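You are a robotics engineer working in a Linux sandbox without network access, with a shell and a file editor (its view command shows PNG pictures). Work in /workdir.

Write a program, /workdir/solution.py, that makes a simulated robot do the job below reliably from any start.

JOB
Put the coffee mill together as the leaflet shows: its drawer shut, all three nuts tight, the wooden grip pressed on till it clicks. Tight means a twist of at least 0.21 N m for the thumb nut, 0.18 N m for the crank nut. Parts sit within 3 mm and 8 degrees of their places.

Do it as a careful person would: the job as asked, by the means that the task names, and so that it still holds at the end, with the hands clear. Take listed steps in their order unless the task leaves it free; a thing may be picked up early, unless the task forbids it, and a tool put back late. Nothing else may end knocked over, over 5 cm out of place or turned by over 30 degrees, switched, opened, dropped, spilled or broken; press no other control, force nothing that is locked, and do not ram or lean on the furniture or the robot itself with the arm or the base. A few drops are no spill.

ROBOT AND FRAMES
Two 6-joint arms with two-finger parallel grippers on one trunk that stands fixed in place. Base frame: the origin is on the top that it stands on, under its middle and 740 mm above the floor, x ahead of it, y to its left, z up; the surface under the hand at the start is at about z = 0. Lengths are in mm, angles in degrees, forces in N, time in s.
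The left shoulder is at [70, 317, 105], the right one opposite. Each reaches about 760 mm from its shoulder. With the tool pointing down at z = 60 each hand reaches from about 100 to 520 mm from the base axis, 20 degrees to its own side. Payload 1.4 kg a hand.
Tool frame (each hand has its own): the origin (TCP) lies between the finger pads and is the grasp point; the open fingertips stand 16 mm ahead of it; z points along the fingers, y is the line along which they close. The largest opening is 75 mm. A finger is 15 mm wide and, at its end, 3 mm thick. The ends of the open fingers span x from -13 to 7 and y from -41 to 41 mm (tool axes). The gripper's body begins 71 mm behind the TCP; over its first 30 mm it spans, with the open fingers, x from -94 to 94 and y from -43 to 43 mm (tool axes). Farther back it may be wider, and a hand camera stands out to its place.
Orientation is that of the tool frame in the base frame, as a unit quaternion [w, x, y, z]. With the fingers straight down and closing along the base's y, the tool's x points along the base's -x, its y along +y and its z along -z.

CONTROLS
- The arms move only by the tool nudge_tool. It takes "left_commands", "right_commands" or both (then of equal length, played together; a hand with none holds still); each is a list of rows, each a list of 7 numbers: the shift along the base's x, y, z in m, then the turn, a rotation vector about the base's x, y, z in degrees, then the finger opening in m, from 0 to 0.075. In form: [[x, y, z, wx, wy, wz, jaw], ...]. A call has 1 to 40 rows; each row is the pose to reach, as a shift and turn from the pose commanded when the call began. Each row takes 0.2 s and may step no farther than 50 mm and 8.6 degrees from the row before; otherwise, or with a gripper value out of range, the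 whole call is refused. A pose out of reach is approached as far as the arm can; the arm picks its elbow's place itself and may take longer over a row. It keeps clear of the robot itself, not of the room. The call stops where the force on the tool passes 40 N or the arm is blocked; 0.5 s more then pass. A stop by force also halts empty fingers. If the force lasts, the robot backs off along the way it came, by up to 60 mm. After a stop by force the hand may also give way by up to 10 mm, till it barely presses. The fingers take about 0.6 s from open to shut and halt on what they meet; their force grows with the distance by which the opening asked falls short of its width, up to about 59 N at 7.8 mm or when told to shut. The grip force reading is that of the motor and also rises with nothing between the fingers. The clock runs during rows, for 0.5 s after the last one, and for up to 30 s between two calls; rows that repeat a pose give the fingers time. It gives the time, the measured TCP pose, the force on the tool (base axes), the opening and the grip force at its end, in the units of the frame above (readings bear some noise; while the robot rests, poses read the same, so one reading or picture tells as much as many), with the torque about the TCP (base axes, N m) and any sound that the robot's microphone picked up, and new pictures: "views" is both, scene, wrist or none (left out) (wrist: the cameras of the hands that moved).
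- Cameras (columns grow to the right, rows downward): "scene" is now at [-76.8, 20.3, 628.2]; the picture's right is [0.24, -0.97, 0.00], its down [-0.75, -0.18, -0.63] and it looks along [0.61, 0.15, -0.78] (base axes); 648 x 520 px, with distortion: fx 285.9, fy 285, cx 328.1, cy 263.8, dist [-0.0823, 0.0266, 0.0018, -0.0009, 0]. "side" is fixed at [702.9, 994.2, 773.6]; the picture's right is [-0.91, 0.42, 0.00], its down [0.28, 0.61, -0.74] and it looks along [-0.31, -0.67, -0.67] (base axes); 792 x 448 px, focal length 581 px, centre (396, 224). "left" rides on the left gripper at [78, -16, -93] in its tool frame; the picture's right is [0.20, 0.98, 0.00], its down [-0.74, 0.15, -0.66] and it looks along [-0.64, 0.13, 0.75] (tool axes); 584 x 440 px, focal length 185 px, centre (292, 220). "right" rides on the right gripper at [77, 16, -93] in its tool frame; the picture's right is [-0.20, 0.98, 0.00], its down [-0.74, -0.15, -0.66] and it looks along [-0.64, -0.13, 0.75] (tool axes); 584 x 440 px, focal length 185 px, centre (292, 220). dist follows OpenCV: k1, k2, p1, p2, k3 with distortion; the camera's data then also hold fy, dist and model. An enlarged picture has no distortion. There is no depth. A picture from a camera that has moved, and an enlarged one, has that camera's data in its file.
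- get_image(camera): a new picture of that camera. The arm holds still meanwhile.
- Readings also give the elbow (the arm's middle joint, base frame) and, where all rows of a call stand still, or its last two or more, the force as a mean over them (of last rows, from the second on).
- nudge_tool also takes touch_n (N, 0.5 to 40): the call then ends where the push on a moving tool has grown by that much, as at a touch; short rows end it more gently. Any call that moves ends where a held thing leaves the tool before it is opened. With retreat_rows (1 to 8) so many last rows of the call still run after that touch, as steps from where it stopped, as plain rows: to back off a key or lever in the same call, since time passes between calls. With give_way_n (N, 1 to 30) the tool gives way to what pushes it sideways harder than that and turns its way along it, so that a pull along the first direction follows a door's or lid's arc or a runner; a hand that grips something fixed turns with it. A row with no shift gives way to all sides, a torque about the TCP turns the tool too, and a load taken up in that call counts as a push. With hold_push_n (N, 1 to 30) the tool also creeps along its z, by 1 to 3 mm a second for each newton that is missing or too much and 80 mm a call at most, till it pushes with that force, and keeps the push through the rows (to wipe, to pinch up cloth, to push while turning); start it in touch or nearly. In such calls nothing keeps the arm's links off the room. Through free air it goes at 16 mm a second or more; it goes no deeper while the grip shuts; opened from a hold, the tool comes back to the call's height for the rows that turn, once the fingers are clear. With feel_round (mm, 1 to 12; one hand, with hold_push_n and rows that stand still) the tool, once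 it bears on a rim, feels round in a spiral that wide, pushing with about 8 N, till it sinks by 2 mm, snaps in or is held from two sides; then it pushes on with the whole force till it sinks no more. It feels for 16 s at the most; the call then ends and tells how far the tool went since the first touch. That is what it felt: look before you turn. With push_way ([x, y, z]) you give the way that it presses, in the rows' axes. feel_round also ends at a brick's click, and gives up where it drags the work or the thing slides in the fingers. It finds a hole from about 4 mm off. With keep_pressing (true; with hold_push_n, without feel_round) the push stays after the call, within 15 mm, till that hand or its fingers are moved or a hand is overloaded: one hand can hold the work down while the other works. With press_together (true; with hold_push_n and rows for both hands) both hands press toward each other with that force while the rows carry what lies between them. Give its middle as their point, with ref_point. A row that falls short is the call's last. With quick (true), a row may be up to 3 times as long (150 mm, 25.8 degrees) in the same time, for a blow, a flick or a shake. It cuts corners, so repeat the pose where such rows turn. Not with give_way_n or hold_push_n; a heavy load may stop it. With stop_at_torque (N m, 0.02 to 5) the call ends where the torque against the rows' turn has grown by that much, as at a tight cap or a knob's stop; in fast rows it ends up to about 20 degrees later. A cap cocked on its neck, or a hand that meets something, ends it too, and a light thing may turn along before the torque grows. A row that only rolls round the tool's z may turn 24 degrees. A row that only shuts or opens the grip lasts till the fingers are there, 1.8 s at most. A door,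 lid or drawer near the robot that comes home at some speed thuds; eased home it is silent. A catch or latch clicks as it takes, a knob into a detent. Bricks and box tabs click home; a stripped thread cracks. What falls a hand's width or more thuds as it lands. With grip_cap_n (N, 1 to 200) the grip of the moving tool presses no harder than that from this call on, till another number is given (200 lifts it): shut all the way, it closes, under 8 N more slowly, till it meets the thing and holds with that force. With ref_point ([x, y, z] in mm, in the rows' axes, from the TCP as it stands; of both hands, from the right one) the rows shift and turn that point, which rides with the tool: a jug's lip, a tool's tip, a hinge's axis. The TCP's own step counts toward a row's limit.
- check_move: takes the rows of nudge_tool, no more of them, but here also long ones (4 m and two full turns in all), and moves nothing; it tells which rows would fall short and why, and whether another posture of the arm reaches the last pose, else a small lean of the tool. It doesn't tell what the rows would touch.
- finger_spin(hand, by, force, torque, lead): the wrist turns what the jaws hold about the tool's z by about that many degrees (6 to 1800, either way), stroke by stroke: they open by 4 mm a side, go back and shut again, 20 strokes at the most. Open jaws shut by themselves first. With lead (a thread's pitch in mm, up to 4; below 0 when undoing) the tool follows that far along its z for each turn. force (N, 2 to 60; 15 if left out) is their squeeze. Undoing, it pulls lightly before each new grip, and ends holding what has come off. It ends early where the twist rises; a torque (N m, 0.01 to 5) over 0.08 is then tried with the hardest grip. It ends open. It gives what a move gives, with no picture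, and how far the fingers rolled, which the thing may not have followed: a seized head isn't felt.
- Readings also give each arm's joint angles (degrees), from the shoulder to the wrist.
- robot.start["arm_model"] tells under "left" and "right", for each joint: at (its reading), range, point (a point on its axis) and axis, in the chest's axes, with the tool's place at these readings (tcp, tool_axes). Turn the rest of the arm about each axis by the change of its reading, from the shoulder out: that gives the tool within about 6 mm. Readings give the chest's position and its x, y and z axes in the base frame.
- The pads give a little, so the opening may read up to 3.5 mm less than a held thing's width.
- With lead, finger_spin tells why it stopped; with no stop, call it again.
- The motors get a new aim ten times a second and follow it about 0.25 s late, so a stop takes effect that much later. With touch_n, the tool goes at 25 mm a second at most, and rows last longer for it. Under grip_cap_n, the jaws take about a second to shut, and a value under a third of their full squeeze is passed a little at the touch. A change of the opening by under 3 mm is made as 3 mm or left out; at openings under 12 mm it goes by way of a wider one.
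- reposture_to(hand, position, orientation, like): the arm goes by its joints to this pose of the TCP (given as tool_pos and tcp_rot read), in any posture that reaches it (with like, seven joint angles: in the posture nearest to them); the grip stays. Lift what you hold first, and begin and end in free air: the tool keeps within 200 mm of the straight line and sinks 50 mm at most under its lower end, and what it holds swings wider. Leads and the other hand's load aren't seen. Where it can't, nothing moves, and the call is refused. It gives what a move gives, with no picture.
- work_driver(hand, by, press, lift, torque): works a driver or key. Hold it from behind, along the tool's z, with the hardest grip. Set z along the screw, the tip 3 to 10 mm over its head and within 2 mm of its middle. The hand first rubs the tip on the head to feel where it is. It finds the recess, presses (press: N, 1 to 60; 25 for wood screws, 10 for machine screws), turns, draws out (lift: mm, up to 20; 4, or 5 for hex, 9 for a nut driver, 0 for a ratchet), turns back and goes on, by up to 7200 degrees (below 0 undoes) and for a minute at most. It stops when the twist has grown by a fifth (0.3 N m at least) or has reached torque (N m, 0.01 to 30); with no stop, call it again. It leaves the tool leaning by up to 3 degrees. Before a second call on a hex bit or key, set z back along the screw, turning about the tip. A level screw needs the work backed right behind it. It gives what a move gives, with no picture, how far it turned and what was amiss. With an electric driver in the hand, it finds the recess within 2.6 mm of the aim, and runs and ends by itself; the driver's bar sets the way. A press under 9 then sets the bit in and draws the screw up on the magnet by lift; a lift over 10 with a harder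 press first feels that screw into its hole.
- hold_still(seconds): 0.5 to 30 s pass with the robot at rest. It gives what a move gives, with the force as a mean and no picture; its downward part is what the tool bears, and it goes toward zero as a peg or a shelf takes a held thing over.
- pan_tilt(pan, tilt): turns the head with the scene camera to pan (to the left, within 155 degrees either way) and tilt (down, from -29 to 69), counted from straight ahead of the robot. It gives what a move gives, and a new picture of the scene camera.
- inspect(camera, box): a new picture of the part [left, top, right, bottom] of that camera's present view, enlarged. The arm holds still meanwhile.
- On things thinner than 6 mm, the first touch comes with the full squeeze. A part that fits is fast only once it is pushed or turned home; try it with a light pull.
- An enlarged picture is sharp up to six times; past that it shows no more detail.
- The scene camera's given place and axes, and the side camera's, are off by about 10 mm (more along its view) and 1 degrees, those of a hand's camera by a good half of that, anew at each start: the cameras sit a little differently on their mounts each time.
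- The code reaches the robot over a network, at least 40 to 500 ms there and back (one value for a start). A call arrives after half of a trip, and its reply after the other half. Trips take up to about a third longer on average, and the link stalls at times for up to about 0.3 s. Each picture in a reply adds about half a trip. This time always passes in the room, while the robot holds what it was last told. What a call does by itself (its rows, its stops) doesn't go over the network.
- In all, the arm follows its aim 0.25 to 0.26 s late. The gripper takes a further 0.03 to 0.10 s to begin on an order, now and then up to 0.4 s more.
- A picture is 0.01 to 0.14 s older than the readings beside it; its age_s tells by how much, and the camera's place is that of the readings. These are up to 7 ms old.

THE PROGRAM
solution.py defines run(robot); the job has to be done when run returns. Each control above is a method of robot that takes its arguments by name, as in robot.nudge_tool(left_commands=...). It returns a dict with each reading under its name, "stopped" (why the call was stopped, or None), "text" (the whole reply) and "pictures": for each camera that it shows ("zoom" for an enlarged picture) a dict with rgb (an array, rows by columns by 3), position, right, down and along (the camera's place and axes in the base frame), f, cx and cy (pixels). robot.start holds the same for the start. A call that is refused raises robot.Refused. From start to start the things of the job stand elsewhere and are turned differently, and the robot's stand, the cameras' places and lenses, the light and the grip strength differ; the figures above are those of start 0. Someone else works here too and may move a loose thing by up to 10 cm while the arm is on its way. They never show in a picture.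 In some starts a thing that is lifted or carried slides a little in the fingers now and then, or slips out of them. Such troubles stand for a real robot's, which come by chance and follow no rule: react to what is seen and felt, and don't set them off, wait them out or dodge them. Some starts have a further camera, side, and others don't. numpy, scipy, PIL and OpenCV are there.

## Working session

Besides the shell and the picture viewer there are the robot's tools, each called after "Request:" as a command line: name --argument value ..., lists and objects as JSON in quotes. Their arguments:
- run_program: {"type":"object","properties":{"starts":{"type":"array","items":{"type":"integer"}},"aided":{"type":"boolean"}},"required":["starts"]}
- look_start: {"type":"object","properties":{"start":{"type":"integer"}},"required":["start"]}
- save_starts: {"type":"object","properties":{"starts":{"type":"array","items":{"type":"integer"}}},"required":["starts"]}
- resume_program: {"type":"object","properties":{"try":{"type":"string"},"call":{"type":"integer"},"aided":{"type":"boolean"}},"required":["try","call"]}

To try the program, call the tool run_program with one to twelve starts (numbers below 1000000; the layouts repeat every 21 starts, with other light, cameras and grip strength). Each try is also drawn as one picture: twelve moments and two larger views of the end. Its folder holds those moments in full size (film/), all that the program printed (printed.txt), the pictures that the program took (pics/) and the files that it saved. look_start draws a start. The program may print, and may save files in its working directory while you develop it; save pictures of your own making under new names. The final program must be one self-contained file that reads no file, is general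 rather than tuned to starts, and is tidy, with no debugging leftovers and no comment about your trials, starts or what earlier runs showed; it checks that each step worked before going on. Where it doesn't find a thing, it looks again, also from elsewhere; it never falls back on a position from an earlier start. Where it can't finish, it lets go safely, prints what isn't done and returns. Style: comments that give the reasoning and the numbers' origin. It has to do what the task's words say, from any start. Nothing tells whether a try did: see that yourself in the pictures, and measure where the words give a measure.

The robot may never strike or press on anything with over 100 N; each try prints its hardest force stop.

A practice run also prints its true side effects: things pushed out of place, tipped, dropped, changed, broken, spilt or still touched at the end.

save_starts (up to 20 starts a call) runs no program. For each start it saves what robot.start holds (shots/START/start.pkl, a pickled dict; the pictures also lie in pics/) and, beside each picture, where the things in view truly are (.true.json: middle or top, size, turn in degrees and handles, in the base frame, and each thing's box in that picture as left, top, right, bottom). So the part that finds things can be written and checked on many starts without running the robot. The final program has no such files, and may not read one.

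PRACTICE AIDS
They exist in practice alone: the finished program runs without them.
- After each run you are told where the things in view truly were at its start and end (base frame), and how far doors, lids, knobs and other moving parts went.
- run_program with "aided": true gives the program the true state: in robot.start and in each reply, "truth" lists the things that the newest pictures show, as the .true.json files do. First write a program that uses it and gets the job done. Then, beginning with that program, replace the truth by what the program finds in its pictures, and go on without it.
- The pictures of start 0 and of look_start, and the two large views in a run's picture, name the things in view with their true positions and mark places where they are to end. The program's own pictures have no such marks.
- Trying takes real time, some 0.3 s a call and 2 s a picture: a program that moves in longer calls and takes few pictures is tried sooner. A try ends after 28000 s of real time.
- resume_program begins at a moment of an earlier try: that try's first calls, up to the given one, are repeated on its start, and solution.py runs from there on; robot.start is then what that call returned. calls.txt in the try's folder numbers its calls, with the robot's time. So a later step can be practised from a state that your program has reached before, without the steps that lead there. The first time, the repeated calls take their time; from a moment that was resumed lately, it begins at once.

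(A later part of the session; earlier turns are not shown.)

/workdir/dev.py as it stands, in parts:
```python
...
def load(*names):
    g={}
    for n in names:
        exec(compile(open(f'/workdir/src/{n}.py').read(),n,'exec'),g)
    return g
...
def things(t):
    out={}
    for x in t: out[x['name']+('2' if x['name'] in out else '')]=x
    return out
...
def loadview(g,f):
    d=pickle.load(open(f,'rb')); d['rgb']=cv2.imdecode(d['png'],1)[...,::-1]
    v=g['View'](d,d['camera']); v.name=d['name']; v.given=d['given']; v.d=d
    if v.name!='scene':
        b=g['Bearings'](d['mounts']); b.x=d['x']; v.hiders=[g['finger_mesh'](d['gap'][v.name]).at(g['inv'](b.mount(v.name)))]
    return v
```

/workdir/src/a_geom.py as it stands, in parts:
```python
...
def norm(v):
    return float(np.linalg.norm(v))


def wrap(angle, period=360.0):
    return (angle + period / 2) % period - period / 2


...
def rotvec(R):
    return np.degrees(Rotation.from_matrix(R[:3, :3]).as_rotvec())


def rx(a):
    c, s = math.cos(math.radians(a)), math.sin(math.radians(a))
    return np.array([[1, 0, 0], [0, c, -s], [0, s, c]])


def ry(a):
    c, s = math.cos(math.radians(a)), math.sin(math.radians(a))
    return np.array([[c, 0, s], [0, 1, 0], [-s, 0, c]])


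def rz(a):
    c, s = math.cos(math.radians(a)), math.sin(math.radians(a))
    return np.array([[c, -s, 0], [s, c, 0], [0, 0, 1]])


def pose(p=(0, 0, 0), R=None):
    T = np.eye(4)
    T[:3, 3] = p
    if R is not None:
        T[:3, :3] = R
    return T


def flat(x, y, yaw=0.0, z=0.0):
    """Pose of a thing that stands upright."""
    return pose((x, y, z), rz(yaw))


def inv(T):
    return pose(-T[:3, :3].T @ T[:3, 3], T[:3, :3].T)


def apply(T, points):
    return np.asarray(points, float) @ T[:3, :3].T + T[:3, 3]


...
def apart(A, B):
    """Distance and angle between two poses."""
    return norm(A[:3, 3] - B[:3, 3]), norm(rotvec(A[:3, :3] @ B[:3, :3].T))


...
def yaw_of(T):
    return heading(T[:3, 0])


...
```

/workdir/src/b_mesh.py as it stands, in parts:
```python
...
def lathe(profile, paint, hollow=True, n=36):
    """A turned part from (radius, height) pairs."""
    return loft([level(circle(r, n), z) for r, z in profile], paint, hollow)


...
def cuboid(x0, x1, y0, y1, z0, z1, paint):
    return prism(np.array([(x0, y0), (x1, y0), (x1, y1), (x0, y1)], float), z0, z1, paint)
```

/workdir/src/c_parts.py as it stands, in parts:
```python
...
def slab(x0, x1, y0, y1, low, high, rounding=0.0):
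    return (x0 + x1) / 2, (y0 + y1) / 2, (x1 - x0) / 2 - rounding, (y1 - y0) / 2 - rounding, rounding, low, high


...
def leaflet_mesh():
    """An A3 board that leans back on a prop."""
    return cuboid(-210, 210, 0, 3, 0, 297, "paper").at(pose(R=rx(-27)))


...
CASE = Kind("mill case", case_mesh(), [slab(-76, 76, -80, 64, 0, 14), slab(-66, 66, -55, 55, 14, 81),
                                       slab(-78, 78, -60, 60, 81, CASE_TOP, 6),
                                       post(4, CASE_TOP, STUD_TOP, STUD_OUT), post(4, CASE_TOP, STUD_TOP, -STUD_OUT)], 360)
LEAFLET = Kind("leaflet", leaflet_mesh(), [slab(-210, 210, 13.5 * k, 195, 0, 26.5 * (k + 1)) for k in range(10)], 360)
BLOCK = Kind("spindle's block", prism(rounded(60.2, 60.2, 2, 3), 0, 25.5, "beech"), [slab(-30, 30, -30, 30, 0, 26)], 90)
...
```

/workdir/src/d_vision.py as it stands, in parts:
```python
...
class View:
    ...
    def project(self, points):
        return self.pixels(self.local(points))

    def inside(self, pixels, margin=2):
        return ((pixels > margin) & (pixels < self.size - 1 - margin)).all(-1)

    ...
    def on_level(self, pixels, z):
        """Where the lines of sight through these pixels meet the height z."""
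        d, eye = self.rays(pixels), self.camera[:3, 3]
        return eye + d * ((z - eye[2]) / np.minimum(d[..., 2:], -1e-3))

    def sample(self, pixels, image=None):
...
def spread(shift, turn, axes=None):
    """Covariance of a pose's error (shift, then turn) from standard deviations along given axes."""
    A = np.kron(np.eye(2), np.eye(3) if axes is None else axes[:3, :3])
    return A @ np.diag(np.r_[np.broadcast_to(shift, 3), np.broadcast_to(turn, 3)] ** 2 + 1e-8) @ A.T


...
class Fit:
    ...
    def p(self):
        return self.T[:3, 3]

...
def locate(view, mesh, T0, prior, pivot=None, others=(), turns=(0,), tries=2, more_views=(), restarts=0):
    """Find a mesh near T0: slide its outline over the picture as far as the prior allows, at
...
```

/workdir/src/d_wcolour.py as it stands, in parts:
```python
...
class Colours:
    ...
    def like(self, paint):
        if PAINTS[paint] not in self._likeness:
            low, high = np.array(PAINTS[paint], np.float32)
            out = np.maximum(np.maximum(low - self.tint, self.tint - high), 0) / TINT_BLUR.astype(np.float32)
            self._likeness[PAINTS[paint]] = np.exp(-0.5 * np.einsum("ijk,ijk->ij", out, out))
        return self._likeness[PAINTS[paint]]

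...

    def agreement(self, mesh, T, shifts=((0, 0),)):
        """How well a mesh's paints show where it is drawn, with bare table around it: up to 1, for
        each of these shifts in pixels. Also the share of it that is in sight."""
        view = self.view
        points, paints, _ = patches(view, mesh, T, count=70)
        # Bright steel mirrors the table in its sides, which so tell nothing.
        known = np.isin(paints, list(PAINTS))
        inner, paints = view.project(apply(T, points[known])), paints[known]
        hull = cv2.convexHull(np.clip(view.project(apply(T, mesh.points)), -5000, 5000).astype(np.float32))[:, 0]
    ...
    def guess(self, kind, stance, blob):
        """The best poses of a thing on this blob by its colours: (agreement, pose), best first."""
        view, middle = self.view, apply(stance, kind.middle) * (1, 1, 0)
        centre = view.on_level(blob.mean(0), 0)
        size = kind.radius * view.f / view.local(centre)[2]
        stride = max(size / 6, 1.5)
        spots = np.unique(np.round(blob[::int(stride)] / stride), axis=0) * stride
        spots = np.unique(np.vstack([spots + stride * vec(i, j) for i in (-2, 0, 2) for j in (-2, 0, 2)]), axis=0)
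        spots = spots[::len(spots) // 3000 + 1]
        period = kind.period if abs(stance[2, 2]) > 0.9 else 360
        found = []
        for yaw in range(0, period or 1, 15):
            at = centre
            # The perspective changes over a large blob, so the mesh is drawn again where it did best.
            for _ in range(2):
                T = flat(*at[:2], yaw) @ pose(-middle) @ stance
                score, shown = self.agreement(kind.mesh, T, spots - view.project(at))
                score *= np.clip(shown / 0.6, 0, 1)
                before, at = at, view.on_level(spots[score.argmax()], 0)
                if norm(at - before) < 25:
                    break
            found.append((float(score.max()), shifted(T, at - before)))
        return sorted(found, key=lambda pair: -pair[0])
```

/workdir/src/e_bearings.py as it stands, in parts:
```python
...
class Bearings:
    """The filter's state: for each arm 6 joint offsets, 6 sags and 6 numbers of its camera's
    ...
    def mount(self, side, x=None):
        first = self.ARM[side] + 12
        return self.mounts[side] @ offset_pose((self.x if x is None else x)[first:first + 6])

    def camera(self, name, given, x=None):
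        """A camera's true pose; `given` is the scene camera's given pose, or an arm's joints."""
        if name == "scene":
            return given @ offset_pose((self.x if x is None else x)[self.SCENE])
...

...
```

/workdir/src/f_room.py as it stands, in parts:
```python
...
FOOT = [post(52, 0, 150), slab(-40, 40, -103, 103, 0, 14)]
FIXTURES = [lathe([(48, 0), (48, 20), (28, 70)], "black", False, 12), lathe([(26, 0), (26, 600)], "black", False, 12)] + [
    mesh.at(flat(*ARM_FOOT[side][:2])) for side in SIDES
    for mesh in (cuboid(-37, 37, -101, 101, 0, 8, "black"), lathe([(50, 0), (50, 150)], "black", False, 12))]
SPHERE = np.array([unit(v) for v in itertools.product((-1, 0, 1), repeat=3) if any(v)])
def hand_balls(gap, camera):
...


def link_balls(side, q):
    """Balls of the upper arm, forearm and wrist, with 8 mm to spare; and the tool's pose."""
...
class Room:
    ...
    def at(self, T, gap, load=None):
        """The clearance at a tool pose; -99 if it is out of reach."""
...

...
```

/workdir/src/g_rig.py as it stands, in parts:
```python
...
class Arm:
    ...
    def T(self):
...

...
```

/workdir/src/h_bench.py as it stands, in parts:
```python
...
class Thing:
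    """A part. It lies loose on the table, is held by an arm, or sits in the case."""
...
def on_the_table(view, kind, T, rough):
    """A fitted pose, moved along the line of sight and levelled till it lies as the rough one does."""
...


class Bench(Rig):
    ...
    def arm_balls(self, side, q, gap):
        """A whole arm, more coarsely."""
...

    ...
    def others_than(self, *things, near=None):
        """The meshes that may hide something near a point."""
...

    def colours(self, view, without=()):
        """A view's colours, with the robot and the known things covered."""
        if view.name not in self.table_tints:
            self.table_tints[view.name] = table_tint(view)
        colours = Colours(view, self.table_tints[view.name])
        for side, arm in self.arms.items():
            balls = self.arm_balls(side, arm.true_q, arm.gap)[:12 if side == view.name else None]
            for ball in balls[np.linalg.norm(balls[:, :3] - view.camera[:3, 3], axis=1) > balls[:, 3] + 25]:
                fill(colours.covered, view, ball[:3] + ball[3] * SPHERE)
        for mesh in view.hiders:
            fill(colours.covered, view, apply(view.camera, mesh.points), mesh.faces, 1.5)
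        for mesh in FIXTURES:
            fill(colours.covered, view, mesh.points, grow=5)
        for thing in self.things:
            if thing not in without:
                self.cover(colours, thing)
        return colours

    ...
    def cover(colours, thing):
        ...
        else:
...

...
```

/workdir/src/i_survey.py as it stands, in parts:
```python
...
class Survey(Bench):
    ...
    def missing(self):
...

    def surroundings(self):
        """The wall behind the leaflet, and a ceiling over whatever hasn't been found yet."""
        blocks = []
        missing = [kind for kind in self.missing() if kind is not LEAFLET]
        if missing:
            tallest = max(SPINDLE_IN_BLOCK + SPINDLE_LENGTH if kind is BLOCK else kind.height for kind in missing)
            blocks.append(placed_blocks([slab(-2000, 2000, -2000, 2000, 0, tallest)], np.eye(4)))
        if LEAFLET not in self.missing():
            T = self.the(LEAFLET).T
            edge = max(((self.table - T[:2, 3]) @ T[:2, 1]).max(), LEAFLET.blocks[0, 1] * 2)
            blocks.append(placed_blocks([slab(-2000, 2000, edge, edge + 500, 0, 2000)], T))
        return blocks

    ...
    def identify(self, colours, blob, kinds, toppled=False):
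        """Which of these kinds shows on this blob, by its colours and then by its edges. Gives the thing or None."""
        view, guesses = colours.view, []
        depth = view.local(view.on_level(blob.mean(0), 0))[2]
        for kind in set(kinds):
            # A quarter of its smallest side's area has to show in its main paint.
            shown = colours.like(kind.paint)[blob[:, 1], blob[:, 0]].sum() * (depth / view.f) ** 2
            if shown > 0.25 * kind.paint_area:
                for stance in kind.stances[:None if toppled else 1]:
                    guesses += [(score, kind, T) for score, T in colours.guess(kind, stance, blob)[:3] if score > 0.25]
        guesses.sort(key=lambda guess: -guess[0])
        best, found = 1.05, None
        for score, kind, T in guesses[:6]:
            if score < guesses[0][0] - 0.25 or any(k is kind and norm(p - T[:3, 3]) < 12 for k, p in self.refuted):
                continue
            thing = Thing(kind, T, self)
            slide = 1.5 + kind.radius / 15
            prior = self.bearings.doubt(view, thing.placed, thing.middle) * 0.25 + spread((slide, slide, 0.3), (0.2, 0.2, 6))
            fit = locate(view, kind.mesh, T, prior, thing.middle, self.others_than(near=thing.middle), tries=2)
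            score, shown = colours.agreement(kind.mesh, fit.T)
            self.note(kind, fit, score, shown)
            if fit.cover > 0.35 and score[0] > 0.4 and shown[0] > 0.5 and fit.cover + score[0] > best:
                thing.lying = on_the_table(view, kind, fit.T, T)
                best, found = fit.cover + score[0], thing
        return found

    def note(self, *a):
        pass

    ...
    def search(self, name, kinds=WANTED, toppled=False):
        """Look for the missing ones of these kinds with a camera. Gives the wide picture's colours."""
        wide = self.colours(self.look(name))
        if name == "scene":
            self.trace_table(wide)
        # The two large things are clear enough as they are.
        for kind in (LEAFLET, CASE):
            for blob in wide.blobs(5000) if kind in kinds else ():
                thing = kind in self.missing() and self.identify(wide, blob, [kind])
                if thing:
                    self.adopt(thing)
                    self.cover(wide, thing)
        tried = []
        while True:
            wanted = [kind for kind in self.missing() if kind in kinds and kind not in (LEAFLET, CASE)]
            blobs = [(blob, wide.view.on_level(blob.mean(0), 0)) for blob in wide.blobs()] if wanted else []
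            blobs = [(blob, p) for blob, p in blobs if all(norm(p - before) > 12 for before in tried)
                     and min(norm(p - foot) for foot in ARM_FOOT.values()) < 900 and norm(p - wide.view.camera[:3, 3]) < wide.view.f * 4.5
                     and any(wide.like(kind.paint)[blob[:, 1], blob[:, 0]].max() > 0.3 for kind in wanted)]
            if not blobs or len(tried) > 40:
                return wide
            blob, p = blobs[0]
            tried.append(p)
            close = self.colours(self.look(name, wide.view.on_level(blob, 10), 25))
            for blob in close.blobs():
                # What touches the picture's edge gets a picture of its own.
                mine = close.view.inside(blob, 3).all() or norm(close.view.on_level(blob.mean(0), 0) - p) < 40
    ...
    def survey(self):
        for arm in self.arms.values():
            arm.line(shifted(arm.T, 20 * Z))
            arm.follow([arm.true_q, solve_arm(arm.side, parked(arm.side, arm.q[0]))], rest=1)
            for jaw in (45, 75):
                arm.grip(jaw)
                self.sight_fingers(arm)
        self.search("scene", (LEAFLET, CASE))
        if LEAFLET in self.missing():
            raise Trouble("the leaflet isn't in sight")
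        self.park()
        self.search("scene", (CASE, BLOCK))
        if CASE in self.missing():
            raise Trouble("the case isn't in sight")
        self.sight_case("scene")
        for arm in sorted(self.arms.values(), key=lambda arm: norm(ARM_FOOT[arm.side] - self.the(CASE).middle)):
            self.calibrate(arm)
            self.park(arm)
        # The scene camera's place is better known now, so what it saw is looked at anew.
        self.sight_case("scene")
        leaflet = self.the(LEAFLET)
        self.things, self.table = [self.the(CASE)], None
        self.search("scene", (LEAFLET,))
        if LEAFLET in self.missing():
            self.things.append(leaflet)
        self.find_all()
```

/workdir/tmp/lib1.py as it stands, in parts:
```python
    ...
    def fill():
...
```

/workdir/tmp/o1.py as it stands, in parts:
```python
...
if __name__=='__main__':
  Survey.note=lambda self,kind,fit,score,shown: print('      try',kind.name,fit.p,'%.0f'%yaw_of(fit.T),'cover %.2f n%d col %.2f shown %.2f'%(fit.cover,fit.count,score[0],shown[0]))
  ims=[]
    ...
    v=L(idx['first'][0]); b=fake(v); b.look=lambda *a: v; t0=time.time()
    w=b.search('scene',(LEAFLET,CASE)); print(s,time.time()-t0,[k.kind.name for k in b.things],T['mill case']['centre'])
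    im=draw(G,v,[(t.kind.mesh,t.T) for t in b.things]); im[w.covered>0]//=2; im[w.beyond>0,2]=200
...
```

View /workdir/tmp/a.png

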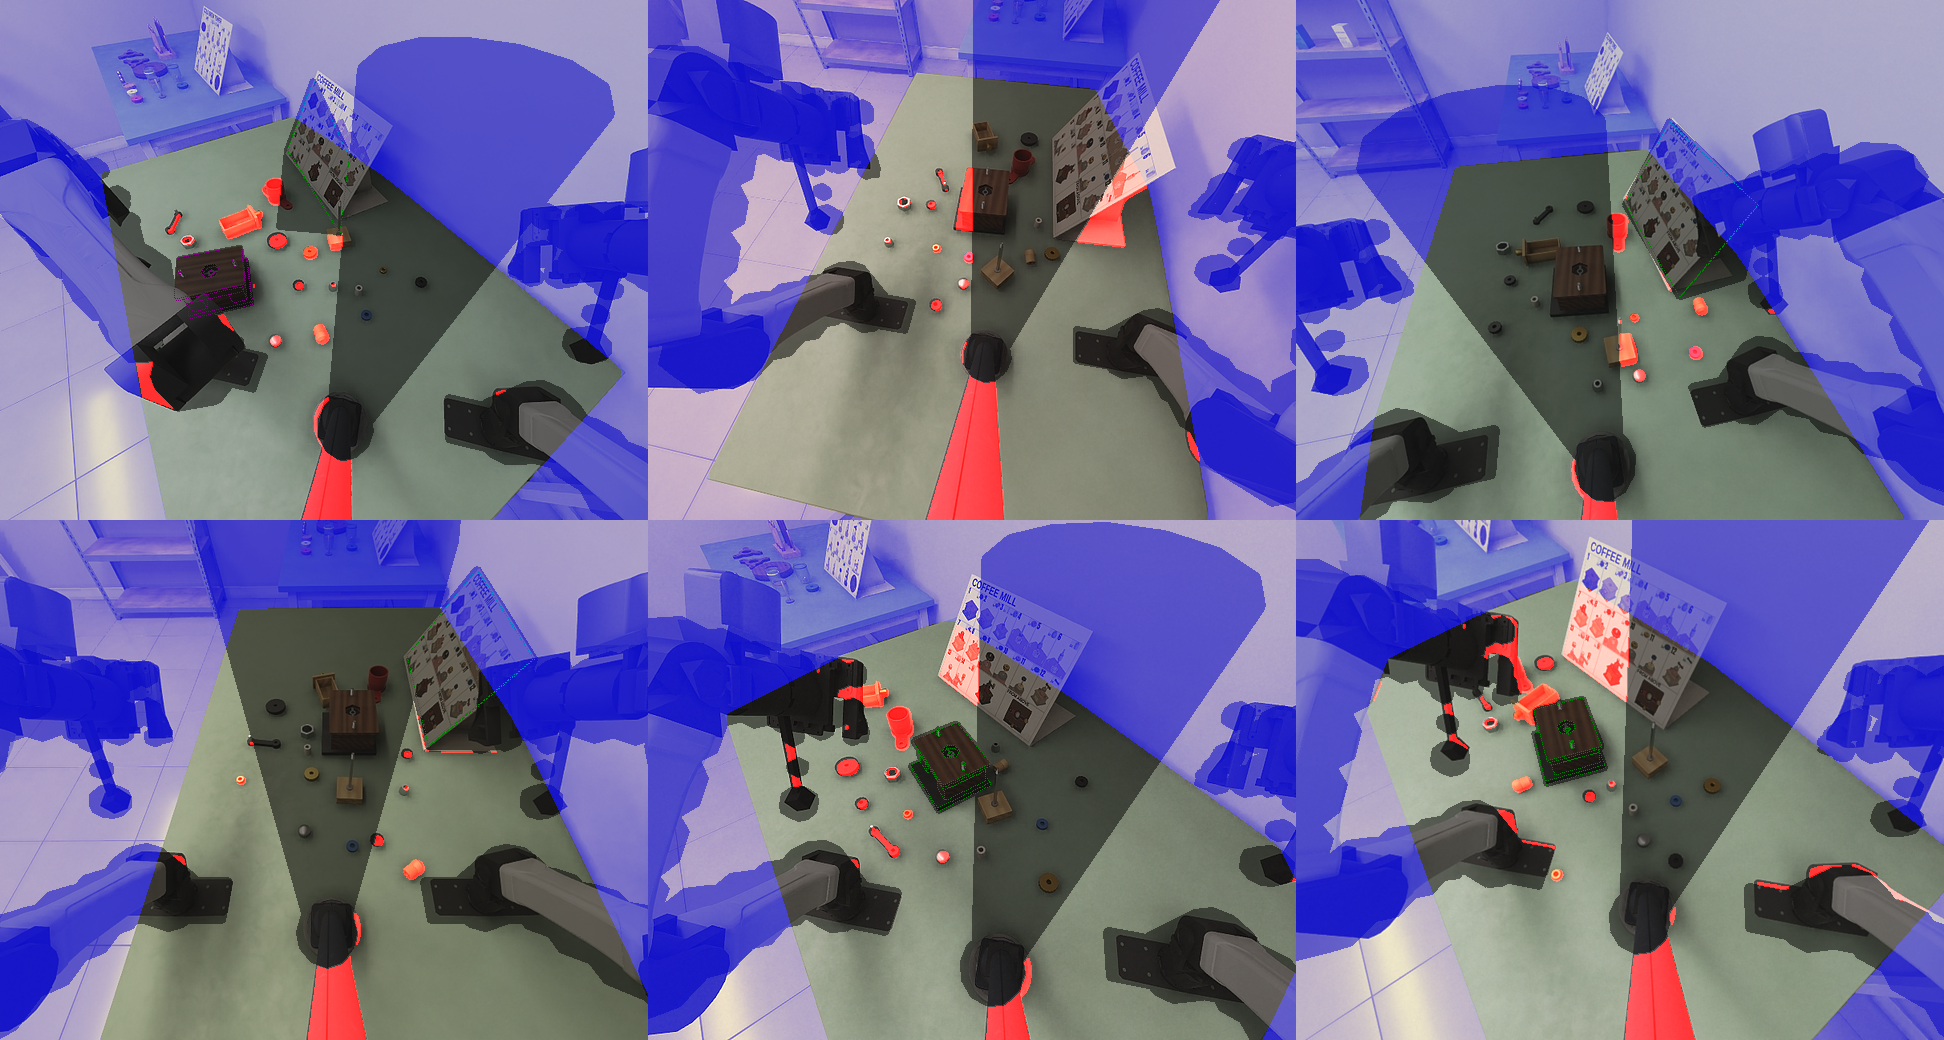

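```bash
cd /workdir && python3 - <<'E'
s=open('src/f_room.py').read()
s=s.replace('''[lathe([(48, 0), (48, 20), (28, 70)], "black", False, 12), lathe([(26, 0), (26, 600)], "black", False, 12)] + [''',
'''[lathe([(52, 0), (52, 20), (28, 70)], "black", False, 12), lathe([(24, 0), (24, 480)], "black", False, 12).at(pose(R=ry(-11)))] + [''')
s=s.replace('lathe([(50, 0), (50, 150)]','lathe([(56, 0), (56, 150)]')
open('src/f_room.py','w').write(s)
s=open('src/h_bench.py').read()
s=s.replace('''            balls = self.arm_balls(side, arm.true_q, arm.gap)[:12 if side == view.name else None]
            for ball in balls[np.linalg.norm(balls[:, :3] - view.camera[:3, 3], axis=1) > balls[:, 3] + 25]:
                fill(colours.covered, view, ball[:3] + ball[3] * SPHERE)
''','''            links, T = link_balls(side, arm.true_q)
            hand = hand_balls(arm.gap, self.bearings.mount(side)[:3, 3])
            hand[:, :3] = apply(T, hand[:, :3])
            for balls in (links[:5], links[4:6], links[5:10]) + (() if side == view.name else (links[9:], hand[:-8], hand[-8:])):
                fill(colours.covered, view, (balls[:, None, :3] + balls[:, 3:, None] * SPHERE).reshape(-1, 3), grow=4)
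''')
open('src/h_bench.py','w').write(s)
s=open('src/i_survey.py').read()
s=s.replace('''            if score < guesses[0][0] - 0.25 or any(''','''            if score < guesses[0][0] - 0.25 or any(''')
s=s.replace('''                    guesses += [(score, kind, T) for score, T in colours.guess(kind, stance, blob)[:3] if score > 0.25]
''','''                    # The leaflet faces the robot.
                    guesses += [(score, kind, T) for score, T in colours.guess(kind, stance, blob)
                                if score > 0.25 and (kind is not LEAFLET or T[:3, 1] @ (T[:3, 3] - view.camera[:3, 3]) > 0)][:4]
''')
open('src/i_survey.py','w').write(s)
E
./py tmp/o1.py 21 22 23 24 25 26 27 28 29 30 31 | cut -c1-110; python3 -c "
import cv2; i=cv2.imread('tmp/a.png'); cv2.imwrite('tmp/a.png',cv2.resize(i,None,fx=0.75,fy=0.75,interpolation=cv2.INTER_AREA))"
```

```text
      try leaflet [917.98 -36.67  -6.93] -153 cover 0.09 n276 col 0.64 shown 1.00
      try leaflet [622.54  58.9  -14.78] -74 cover 0.27 n236 col 0.70 shown 1.00
      try leaflet [702.25 265.41  17.03] -126 cover 0.40 n311 col 0.54 shown 1.00
      try leaflet [594.96  65.91   9.94] -44 cover 0.32 n354 col 0.61 shown 1.00
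      try mill case [234.01 370.43   6.13] 118 cover 0.61 n417 col 0.73 shown 0.74
      try mill case [250.41 379.27  -1.31] 105 cover 0.41 n428 col 0.70 shown 0.70
      try mill case [230.76 317.65 -14.91] -93 cover 0.25 n436 col 0.20 shown 0.83
      try mill case [228.23 439.88  18.15] -98 cover 0.26 n463 col 0.06 shown 0.47
21 0.7103071212768555 ['mill case'] [239.0, 362.0, 55.0]
      try leaflet [1290.38  342.51   10.38] -31 cover 0.29 n155 col 0.78 shown 0.86
      try leaflet [1264.54  333.78   -3.33] -51 cover 0.43 n171 col 0.79 shown 0.90
      try leaflet [1310.06  375.17   16.99] -12 cover 0.27 n147 col 0.78 shown 0.84
      try leaflet [1264.49  333.58   -3.5 ] -52 cover 0.46 n209 col 0.79 shown 0.90
      try mill case [534.54  42.82 -11.78] 50 cover 0.39 n449 col -0.02 shown 1.00
      try mill case [1160.9   409.32   28.59] 21 cover 0.23 n268 col 0.13 shown 0.06
      try mill case [511.37  38.4  -16.86] 109 cover 0.34 n418 col -0.07 shown 1.00
      try mill case [543.4   17.17  -4.69] 154 cover 0.40 n451 col 0.08 shown 1.00
      try mill case [438.01 205.61  -9.26] 134 cover 0.66 n432 col 0.91 shown 1.00
      try mill case [438.83 213.    -3.39] -60 cover 0.46 n447 col 0.83 shown 1.00
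      try mill case [439.24 206.87   0.55] 149 cover 0.42 n458 col 0.66 shown 1.00
      try mill case [431.21 213.32   5.3 ] 119 cover 0.43 n403 col 0.71 shown 1.00
22 1.156055212020874 ['leaflet', 'mill case'] [428.0, 193.0, 55.0]
      try leaflet [ 650.61 -433.9     2.02] 135 cover 0.20 n326 col 0.28 shown 1.00
      try leaflet [ 551.57 -137.67   20.2 ] -177 cover 0.79 n367 col 0.73 shown 1.00
      try leaflet [ 499.7  -305.57   -8.93] -48 cover 0.52 n363 col 0.78 shown 1.00
      try leaflet [ 343.92 -235.8    -8.91] -94 cover 0.35 n471 col 0.35 shown 0.97
      try mill case [407.84  81.81   4.78] -165 cover 0.51 n376 col 0.81 shown 1.00
      try mill case [400.24  67.09  12.44] -177 cover 0.74 n350 col 0.82 shown 1.00
      try mill case [409.07  81.97   3.37] 15 cover 0.50 n363 col 0.75 shown 1.00
      try mill case [400.93  66.48  11.65] 2 cover 0.68 n350 col 0.79 shown 1.00
23 0.8603453636169434 ['leaflet', 'mill case'] [402.0, 71.0, 55.0]
      try leaflet [892.34 176.74  -1.84] -13 cover 0.21 n281 col 0.51 shown 1.00
      try leaflet [882.06 196.41  -6.09] -139 cover 0.10 n322 col 0.83 shown 1.00
      try leaflet [574.73 412.08  15.09] -88 cover 0.78 n333 col 0.77 shown 0.73
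      try leaflet [558.61 435.82  -2.2 ] -113 cover 0.42 n365 col 0.39 shown 0.77
      try mill case [329.51 212.35  18.88] -92 cover 0.79 n440 col 0.87 shown 1.00
      try mill case [343.51 217.85   2.12] -104 cover 0.49 n439 col 0.80 shown 1.00
      try mill case [345.02 219.4   -1.62] 75 cover 0.46 n431 col 0.81 shown 1.00
      try mill case [332.29 212.87  15.95] 88 cover 0.66 n426 col 0.88 shown 1.00
24 0.7078533172607422 ['leaflet', 'mill case'] [332.0, 210.0, 55.0]
      try leaflet [ 512.5  -212.58   15.16] -172 cover 0.49 n358 col 0.79 shown 0.83
      try leaflet [ 497.65 -374.54   -2.52] -50 cover 0.41 n314 col 0.69 shown 0.69
      try leaflet [ 605.49 -224.14   -1.15] -177 cover 0.56 n305 col 0.66 shown 0.91
      try leaflet [ 518.8  -340.94    3.05] -32 cover 0.77 n293 col 0.70 shown 0.97
      try mill case [389.56  -2.19   4.81] 175 cover 0.70 n403 col 0.85 shown 1.00
      try mill case [396.51  -1.74  -2.64] 167 cover 0.53 n422 col 0.79 shown 1.00
      try mill case [323.6  -13.08 -13.26] -105 cover 0.40 n425 col 0.26 shown 1.00
      try mill case [391.85   1.09   4.02] -2 cover 0.53 n383 col 0.83 shown 0.93
25 0.8095295429229736 ['leaflet', 'mill case'] [394.0, -4.0, 55.0]
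      try leaflet [ 667.53 -277.1     3.28] -179 cover 0.62 n354 col 0.72 shown 0.94
      try leaflet [ 567.   -379.14    1.55] -33 cover 0.69 n319 col 0.76 shown 0.97
      try leaflet [ 573.55 -413.43    3.96] -50 cover 0.44 n350 col 0.75 shown 0.79
      try leaflet [ 659.36 -271.36    8.19] -179 cover 0.58 n360 col 0.74 shown 0.94
      try mill case [509.44 -81.67  -0.34] -15 cover 0.43 n392 col 0.69 shown 0.80
      try mill case [ 502.61 -208.51   21.38] -44 cover 0.29 n469 col 0.03 shown 0.00
      try mill case [510.49 -49.68  -1.17] -163 cover 0.44 n460 col 0.61 shown 0.97
      try mill case [503.31 -66.56   4.42] -180 cover 0.72 n390 col 0.73 shown 0.94
26 0.7897796630859375 ['leaflet', 'mill case'] [495.0, -50.0, 55.0]
      try leaflet [ 514.81 -396.78    5.  ] -47 cover 0.39 n406 col 0.71 shown 0.71
      try leaflet [ 606.12 -251.83    4.33] -174 cover 0.67 n435 col 0.77 shown 0.86
      try leaflet [ 496.94 -354.41    2.4 ] -140 cover 0.31 n356 col 0.52 shown 0.54
      try leaflet [ 555.22 -358.76   -2.6 ] -32 cover 0.60 n361 col 0.62 shown 1.00
      try mill case [434.67 -32.47  -0.91] 178 cover 0.72 n407 col 0.86 shown 1.00
      try mill case [433.4  -17.59   2.66] -164 cover 0.40 n454 col 0.74 shown 1.00
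      try mill case [434.8  -32.16  -1.  ] -2 cover 0.64 n406 col 0.78 shown 1.00
      try mill case [432.78 -31.74   2.43] -16 cover 0.43 n413 col 0.76 shown 1.00
27 0.9081711769104004 ['leaflet', 'mill case'] [428.0, -22.0, 55.0]
      try leaflet [656.42 135.05  16.69] -130 cover 0.82 n309 col 0.80 shown 1.00
      try leaflet [ 739.79 -216.75   -6.83] -137 cover 0.17 n342 col 0.79 shown 1.00
      try leaflet [654.39 134.41  17.61] -130 cover 0.83 n379 col 0.80 shown 1.00
      try leaflet [ 765.84 -204.06    6.65] -147 cover 0.13 n334 col 0.82 shown 1.00
      try mill case [401.19 158.55   2.09] -139 cover 0.71 n462 col 0.84 shown 1.00
      try mill case [403.14 157.45   0.56] 31 cover 0.46 n422 col 0.83 shown 1.00
      try mill case [387.79 161.65  -6.09] -58 cover 0.37 n436 col 0.36 shown 1.00
      try mill case [404.69 158.42  -0.66] -148 cover 0.48 n421 col 0.76 shown 1.00
28 0.8417727947235107 ['leaflet', 'mill case'] [395.0, 175.0, 55.0]
      try leaflet [1182.59  193.04   26.97] -43 cover 0.29 n182 col 0.81 shown 0.87
      try leaflet [ 685.71 -302.79   -3.06] -142 cover 0.27 n361 col 0.85 shown 0.97
      try leaflet [1152.17  187.41   26.52] -56 cover 0.30 n188 col 0.79 shown 0.89
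      try leaflet [1168.93  169.78   23.03] -53 cover 0.30 n185 col 0.82 shown 0.89
      try mill case [362.66 123.04  -2.65] 27 cover 0.49 n405 col 0.85 shown 1.00
      try mill case [364.59 122.51  -6.13] 16 cover 0.52 n403 col 0.72 shown 1.00
      try mill case [410.86  11.12  10.84] 28 cover 0.31 n450 col -0.28 shown 1.00
      try mill case [363.62 123.3   -4.41] -136 cover 0.36 n464 col 0.69 shown 1.00
29 0.7727601528167725 ['mill case'] [365.0, 121.0, 55.0]
      try leaflet [863.45 128.34  -3.24] -16 cover 0.25 n194 col 0.65 shown 0.73
      try leaflet [561.99 441.17  -0.05] -96 cover 0.75 n261 col 0.54 shown 0.59
      try leaflet [871.1  248.81  -4.49] -100 cover 0.27 n187 col 0.82 shown 0.59
      try leaflet [865.03 258.04  32.05] -114 cover 0.23 n179 col 0.74 shown 0.41
      try mill case [358.15 212.24   2.02] 87 cover 0.63 n429 col 0.90 shown 1.00
      try mill case [366.16 208.82   0.59] 75 cover 0.42 n432 col 0.78 shown 1.00
      try mill case [358.15 212.71   1.96] -92 cover 0.74 n440 col 0.92 shown 1.00
      try mill case [368.41 210.63  -4.77] -18 cover 0.36 n467 col 0.68 shown 1.00
30 0.7260782718658447 ['leaflet', 'mill case'] [344.0, 211.0, 55.0]
      try leaflet [569.54 178.93  21.24] -126 cover 0.89 n421 col 0.82 shown 1.00
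      try leaflet [926.8  -26.53  13.48] -179 cover 0.20 n245 col 0.31 shown 0.99
      try leaflet [563.53 187.15   5.92] -111 cover 0.37 n364 col 0.69 shown 1.00
      try leaflet [582.28  28.57 -11.59] -14 cover 0.36 n361 col 0.47 shown 1.00
      try mill case [353.69 225.4    2.5 ] -151 cover 0.72 n403 col 0.79 shown 1.00
      try mill case [356.58 229.65   0.  ] -135 cover 0.42 n422 col 0.79 shown 1.00
      try mill case [353.17 225.88   2.88] 29 cover 0.64 n406 col 0.73 shown 1.00
      try mill case [353.6  226.69   2.67] 15 cover 0.43 n406 col 0.72 shown 1.00
31 0.922476053237915 ['leaflet', 'mill case'] [331.0, 238.0, 55.0]
```

View /workdir/tmp/a.png

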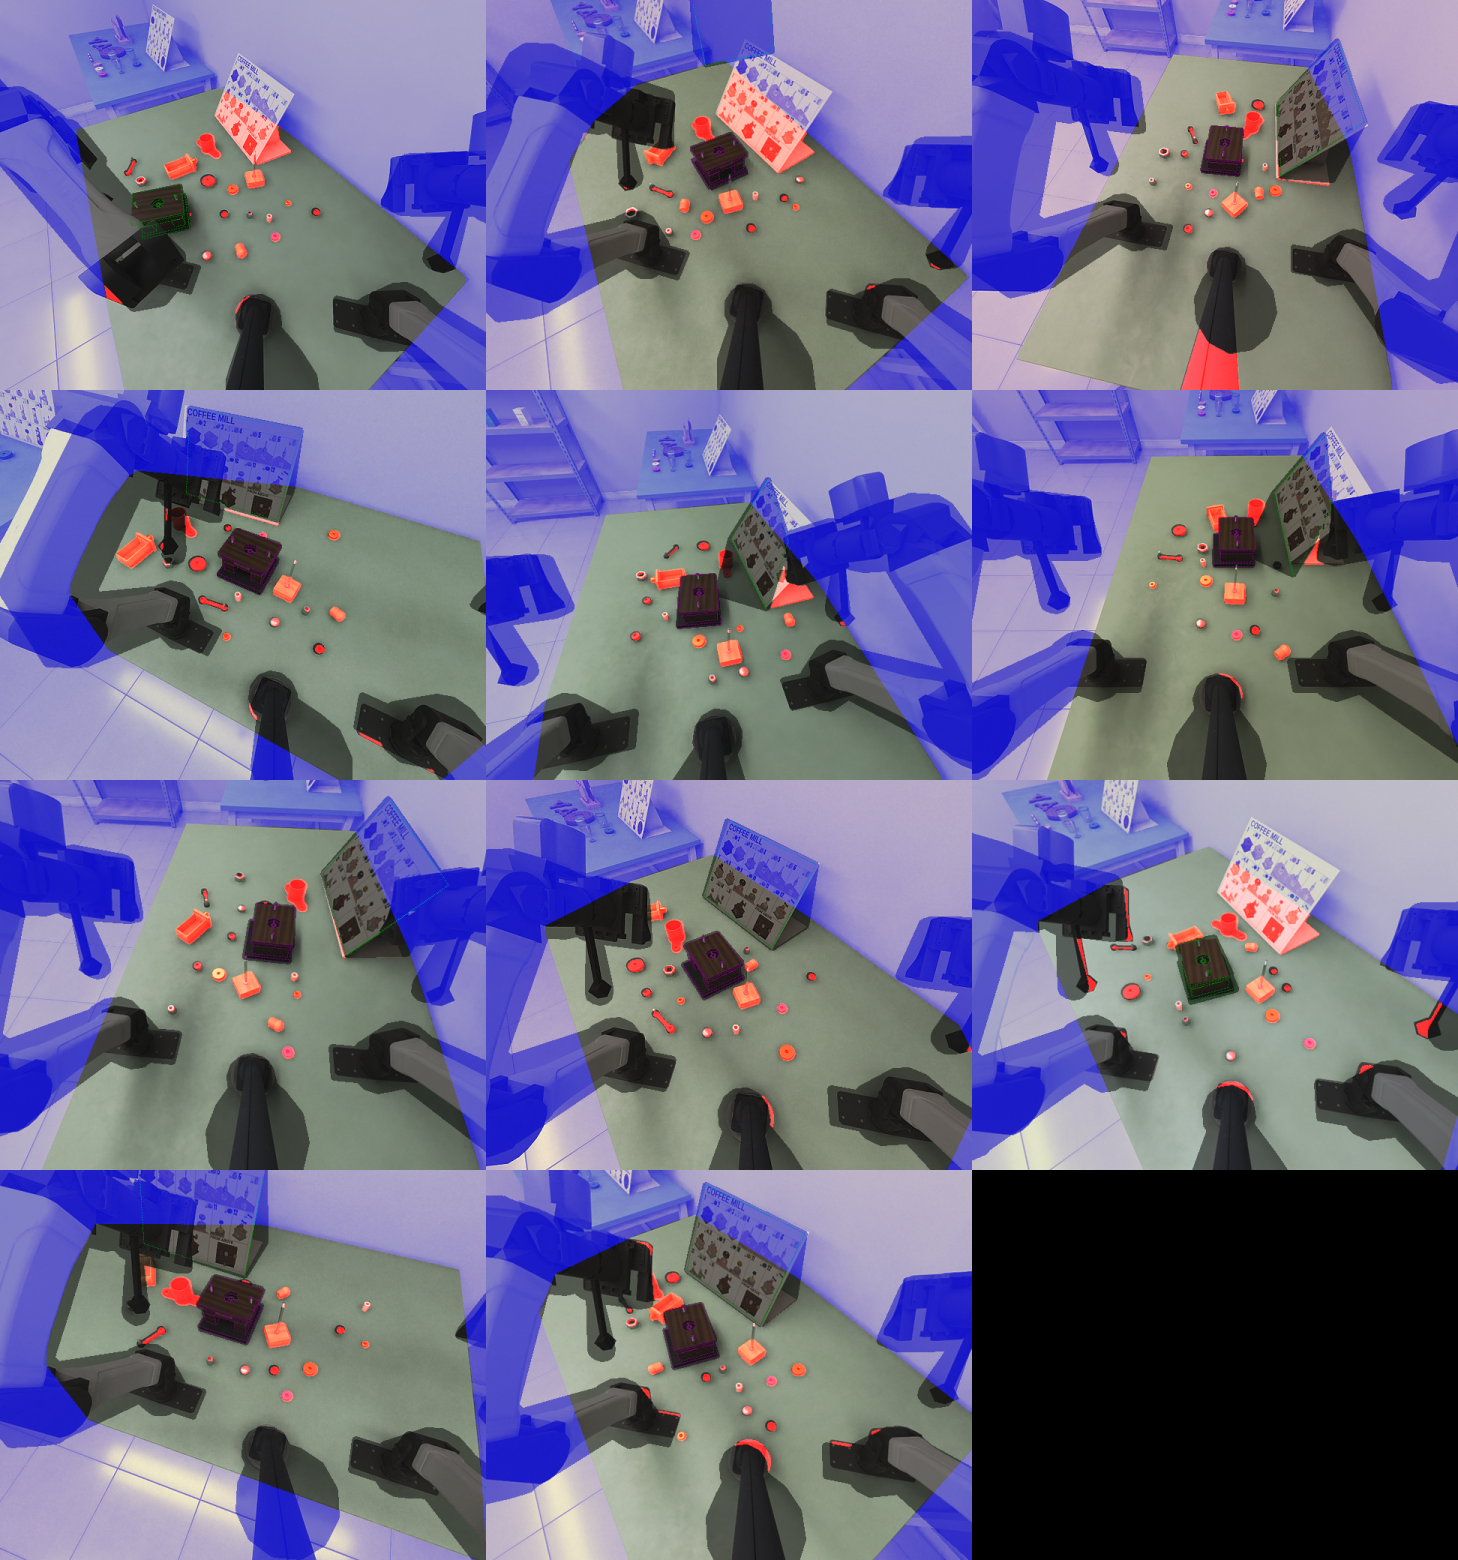

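```bash
cd /workdir && cat > tmp/o2.py <<'E'
exec(open('tmp/o1.py').read().split("if __name__")[0])
# fit the board's size in views calibrated on the case
res=[]
for s,(x0,y0,yaw) in {23:(551,-137,-177),27:(606,-251,-174),28:(656,135,-130),31:(569,179,-126)}.items():
    run=f'runs/027_start{s}'; idx,T,x=pickle.load(open(run+'/idx.pkl','rb')); L=lambda k: loadview(G,f'{run}/v{k:03d}.pkl')
    v=L(idx['whole'][0]); B=Bearings(v.d['mounts']); B.x=x; v.camera=B.camera('scene',v.given)
    best=[]
    for w,l,a in itertools.product((400,420),(280,297,310),(22,27,32)):
        m=cuboid(-w/2,w/2,0,3,0,l,'paper').at(pose(R=rx(-a)))
        f=locate(v,m,flat(x0,y0,yaw),spread((25,25,1.5),(0.2,0.2,5)),tries=4,restarts=4); best.append((round(f.cover,2),w,l,a,f.p.round(),round(yaw_of(f.T),1)))
    best.sort(key=lambda b:-b[0]); print(s,*best[:3],sep='\n   ')
E
./py tmp/o2.py; grep -rh "leaflet" runs/*/printed.txt runs/*/log.txt 2>/dev/null | head -3
```

```text
23
   (0.79, 420, 297, 32, array([ 561., -134.,   -0.]), -176.3)
   (0.78, 400, 297, 32, array([ 553., -133.,   -1.]), -174.1)
   (0.76, 420, 310, 27, array([ 546., -133.,   -1.]), -177.8)
27
   (0.66, 420, 297, 27, array([ 599., -254.,    1.]), -174.8)
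   (0.66, 420, 310, 32, array([ 587., -232.,   -2.]), -174.8)
   (0.65, 400, 297, 32, array([ 633., -248.,   -1.]), -175.1)
28
   (0.86, 420, 297, 32, array([683., 145.,  -1.]), -128.1)
   (0.84, 400, 297, 27, array([675., 132.,   1.]), -130.3)
   (0.83, 420, 297, 27, array([682., 139.,   0.]), -130.5)
31
   (0.84, 420, 297, 32, array([574., 188.,  -1.]), -122.3)
   (0.83, 420, 297, 27, array([575., 182.,   1.]), -124.6)
   (0.82, 400, 297, 27, array([569., 175.,   1.]), -124.5)
```

```bash
cd /workdir && python3 - <<'E'
s=open('src/c_parts.py').read()
s=s.replace('cuboid(-210, 210, 0, 3, 0, 297, "paper").at(pose(R=rx(-27)))','cuboid(-210, 210, 0, 2, 0, 300, "paper").at(pose(R=rx(-30)))')
s=s.replace('[slab(-210, 210, 13.5 * k, 195, 0, 26.5 * (k + 1)) for k in range(10)]','[slab(-215, 215, 14 * k - 3, 200, 0, 27 * (k + 1)) for k in range(10)]')
open('src/c_parts.py','w').write(s)
s=open('src/f_room.py').read()
s=s.replace('lathe([(24, 0), (24, 480)], "black", False, 12).at(pose(R=ry(-11)))','lathe([(26, z) for z in range(0, 560, 60)], "black", False, 12).at(pose(R=ry(-16)))')
open('src/f_room.py','w').write(s)
s=open('src/d_wcolour.py').read()
s=s.replace('''        return sorted(found, key=lambda pair: -pair[0])
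''','''        found.sort(key=lambda pair: -pair[0])
        return [(score, T) for k, (score, T) in enumerate(found)
                if all(abs(wrap(rotvec(T @ inv(P))[2], period or 1)) > 20 for _, P in found[:k])]

    def straight_feet(self, length):
        """Poses of upright boards that face the camera: where the table ends on a straight line of this length."""
        view, bare = self.view, (self.like("table") > 0.5).astype(np.uint8)
        inner = cv2.erode(1 - self.beyond, np.ones((9, 9))) & (1 - self.covered)
        points = view.on_level(np.argwhere(cv2.dilate(bare, np.ones((3, 3))) & (1 - bare) & inner)[:, ::-1], 0)
        points = points[np.linalg.norm(points, axis=1) < 1200]
        ticks, window = np.arange(-1200, 1201, 8), round(length / 8)
        stencil = np.r_[-np.ones(4), np.ones(window), -np.ones(4)].astype(np.float32) / window
        found = []
        for yaw in range(0, 180, 2):
            local = points @ rz(yaw)
            taken = np.minimum(np.histogram2d(local[:, 1], local[:, 0], [ticks, ticks])[0], 1).astype(np.float32)
            score = cv2.filter2D(cv2.dilate(taken, np.ones((2, 2))), -1, stencil[None])
            for j, i in np.argwhere((score > 0.4) & (score == cv2.dilate(score, np.ones((9, 31))))):
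                T = flat(*(rz(yaw) @ (ticks[i], ticks[j], 0))[:2], yaw)
                found.append((float(score[j, i]), T if T[:3, 1] @ (T[:3, 3] - view.camera[:3, 3]) > 0 else T @ flat(0, 0, 180)))
        kept = []
        for score, T in sorted(found, key=lambda pair: -pair[0]):
            if all(distance > 70 or angle > 15 for distance, angle in (apart(T, P) for P in kept)):
                kept.append(T)
        return kept[:8]
''')
open('src/d_wcolour.py','w').write(s)

s=open('src/i_survey.py').read()
s=s.replace('''                    # The leaflet faces the robot.
                    guesses += [(score, kind, T) for score, T in colours.guess(kind, stance, blob)
                                if score > 0.25 and (kind is not LEAFLET or T[:3, 1] @ (T[:3, 3] - view.camera[:3, 3]) > 0)][:4]
''','''                    guesses += [(score, kind, T) for score, T in colours.guess(kind, stance, blob)[:3] if score > 0.25]
''')
s=s.replace('''self.others_than(near=thing.middle), tries=2)''','''self.others_than(near=thing.middle),
                         (0, -6, 6) if kind.radius > 40 and T[2, 2] > 0.9 else (0,), 3)''')
a=s.index("        # The two large things are clear"); b=s.index("        tried = []")
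s=s[:a]+'''        if LEAFLET in kinds and LEAFLET in self.missing():
            self.find_leaflet(wide)
'''+s[b:]
s=s.replace("kind not in (LEAFLET, CASE)]","kind is not LEAFLET]")
s=s.replace('''                     and any(wide.like(kind.paint)[blob[:, 1], blob[:, 0]].max() > 0.3 for kind in wanted)]''','''                     and any(wide.area(kind.paint, blob) > 0.1 * kind.paint_area for kind in wanted)]''')
s=s.replace('''        depth = view.local(view.on_level(blob.mean(0), 0))[2]
''','').replace('''            # A quarter of its smallest side's area has to show in its main paint.
            shown = colours.like(kind.paint)[blob[:, 1], blob[:, 0]].sum() * (depth / view.f) ** 2
            if shown > 0.25 * kind.paint_area:''','''            if colours.area(kind.paint, blob) > 0.2 * kind.paint_area:''')
s=s.replace('''    def note(self, *a):''','''    def find_leaflet(self, colours):
        """It is too like the wall to be told by its colour, so its foot is looked for."""
        view, best, found = colours.view, 1.2, None
        bare = colours.like("table")
        for T in colours.straight_feet(420):
            fit = locate(view, LEAFLET.mesh, T, spread((30, 6, 6), (0.6, 0.6, 2), T), tries=4, restarts=3)
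            # A strip of table lies before its foot; behind the board none shows.
            front, face = (view.project(apply(fit.T, [(x, y, z) for x in range(-200, 201, 10) for y, z in rows]))
                           for rows in ([(-15, 0)], [(10, 17), (35, 60), (70, 120), (130, 225)]))
            free = view.sample(front, 1 - colours.covered) * view.inside(front)
            score = (view.sample(front, bare) * free).sum() / (free.sum() + 3) - 3 * view.sample(face, bare).mean()
            self.note(LEAFLET, fit, [score], [free.mean()])
            if fit.cover > 0.45 and fit.cover + score > best:
                best, found = fit.cover + score, Thing(LEAFLET, on_the_table(view, LEAFLET, fit.T, T), self)
        if found:
            self.things.append(found)
            self.cover(colours, found)

    def note(self, *a):''')
open('src/i_survey.py','w').write(s)
s=open('src/d_wcolour.py').read()
s=s.replace('''    def agreement(''','''    def area(self, paint, blob):
        """The square mm of a blob that show a paint."""
        depth = self.view.local(self.view.on_level(blob.mean(0), 0))[2]
        return self.like(paint)[blob[:, 1], blob[:, 0]].sum() * (depth / self.view.f) ** 2

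    def agreement(''')
open('src/d_wcolour.py','w').write(s)
s=open('tmp/o1.py').read()
s=s.replace("(LEAFLET,CASE)","(LEAFLET,)").replace("Survey.note=lambda self,kind,fit,score,shown: print(","Survey.note=lambda self,kind,fit,score,shown: fit.cover+score[0]>0.9 and print(")
open('tmp/o1.py','w').write(s)
E
./py tmp/o1.py 21 22 23 24 25 26 27 28 29 30 31 | cut -c1-110; python3 -c "
import cv2; i=cv2.imread('tmp/a.png'); cv2.imwrite('tmp/a.png',cv2.resize(i,None,fx=0.5,fy=0.5,interpolation=cv2.INTER_AREA))"
```

```text
      try leaflet [737.73 255.96   2.55] -140 cover 0.86 n281 col 0.52 shown 1.00
      try leaflet [694.09 237.06  11.64] -141 cover 0.62 n290 col 0.91 shown 1.00
      try leaflet [725.52 260.62   6.24] -138 cover 0.89 n286 col 0.91 shown 1.00
21 6.855008602142334 ['leaflet'] [239.0, 362.0, 55.0]
      try leaflet [600.65 156.76  -3.53] -130 cover 0.97 n344 col 0.86 shown 1.00
      try leaflet [600.95 156.81  -3.67] -130 cover 0.97 n329 col 0.86 shown 1.00
22 5.643977165222168 ['leaflet'] [428.0, 193.0, 55.0]
      try leaflet [ 561.19 -144.96    2.01] -179 cover 0.84 n359 col 0.59 shown 1.00
      try leaflet [ 564.35 -141.48    6.29] -178 cover 0.85 n361 col 0.85 shown 1.00
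23 9.387601613998413 ['leaflet'] [402.0, 71.0, 55.0]
24 6.916415691375732 [] [332.0, 210.0, 55.0]
      try leaflet [ 546.22 -204.11   12.3 ] -175 cover 0.70 n337 col 0.90 shown 1.00
      try leaflet [ 545.88 -203.96   12.96] -175 cover 0.78 n340 col 0.90 shown 1.00
      try leaflet [ 592.82 -219.86   -4.41] -176 cover 0.62 n316 col 0.62 shown 1.00
25 6.515625953674316 ['leaflet'] [394.0, -4.0, 55.0]
      try leaflet [ 661.03 -266.75    4.65] -179 cover 0.72 n357 col 0.91 shown 1.00
      try leaflet [ 712.29 -282.14   -3.54] 178 cover 0.74 n331 col 0.58 shown 1.00
      try leaflet [ 645.98 -261.71   12.25] 178 cover 0.73 n357 col 0.91 shown 1.00
26 4.394940376281738 ['leaflet'] [495.0, -50.0, 55.0]
      try leaflet [ 594.46 -241.21    6.34] -175 cover 0.68 n437 col 0.90 shown 1.00
      try leaflet [ 635.63 -243.94    1.65] -177 cover 0.73 n410 col 0.90 shown 1.00
27 6.644358158111572 ['leaflet'] [428.0, -22.0, 55.0]
      try leaflet [668.1  133.81   8.06] -132 cover 0.86 n307 col 0.92 shown 1.00
      try leaflet [663.15 137.84  11.49] -130 cover 0.98 n311 col 0.92 shown 1.00
28 6.529563665390015 ['leaflet'] [395.0, 175.0, 55.0]
      try leaflet [669.49  23.63 -17.23] -140 cover 0.96 n336 col 0.74 shown 1.00
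29 6.323834419250488 ['leaflet'] [365.0, 121.0, 55.0]
30 4.927260398864746 [] [344.0, 211.0, 55.0]
      try leaflet [576.03 181.91  15.27] -125 cover 0.97 n341 col 0.91 shown 1.00
      try leaflet [599.78 181.96   0.86] -122 cover 0.85 n336 col 0.67 shown 1.00
      try leaflet [576.17 181.86  14.99] -125 cover 0.97 n329 col 0.91 shown 1.00
31 6.436695098876953 ['leaflet'] [331.0, 238.0, 55.0]
```

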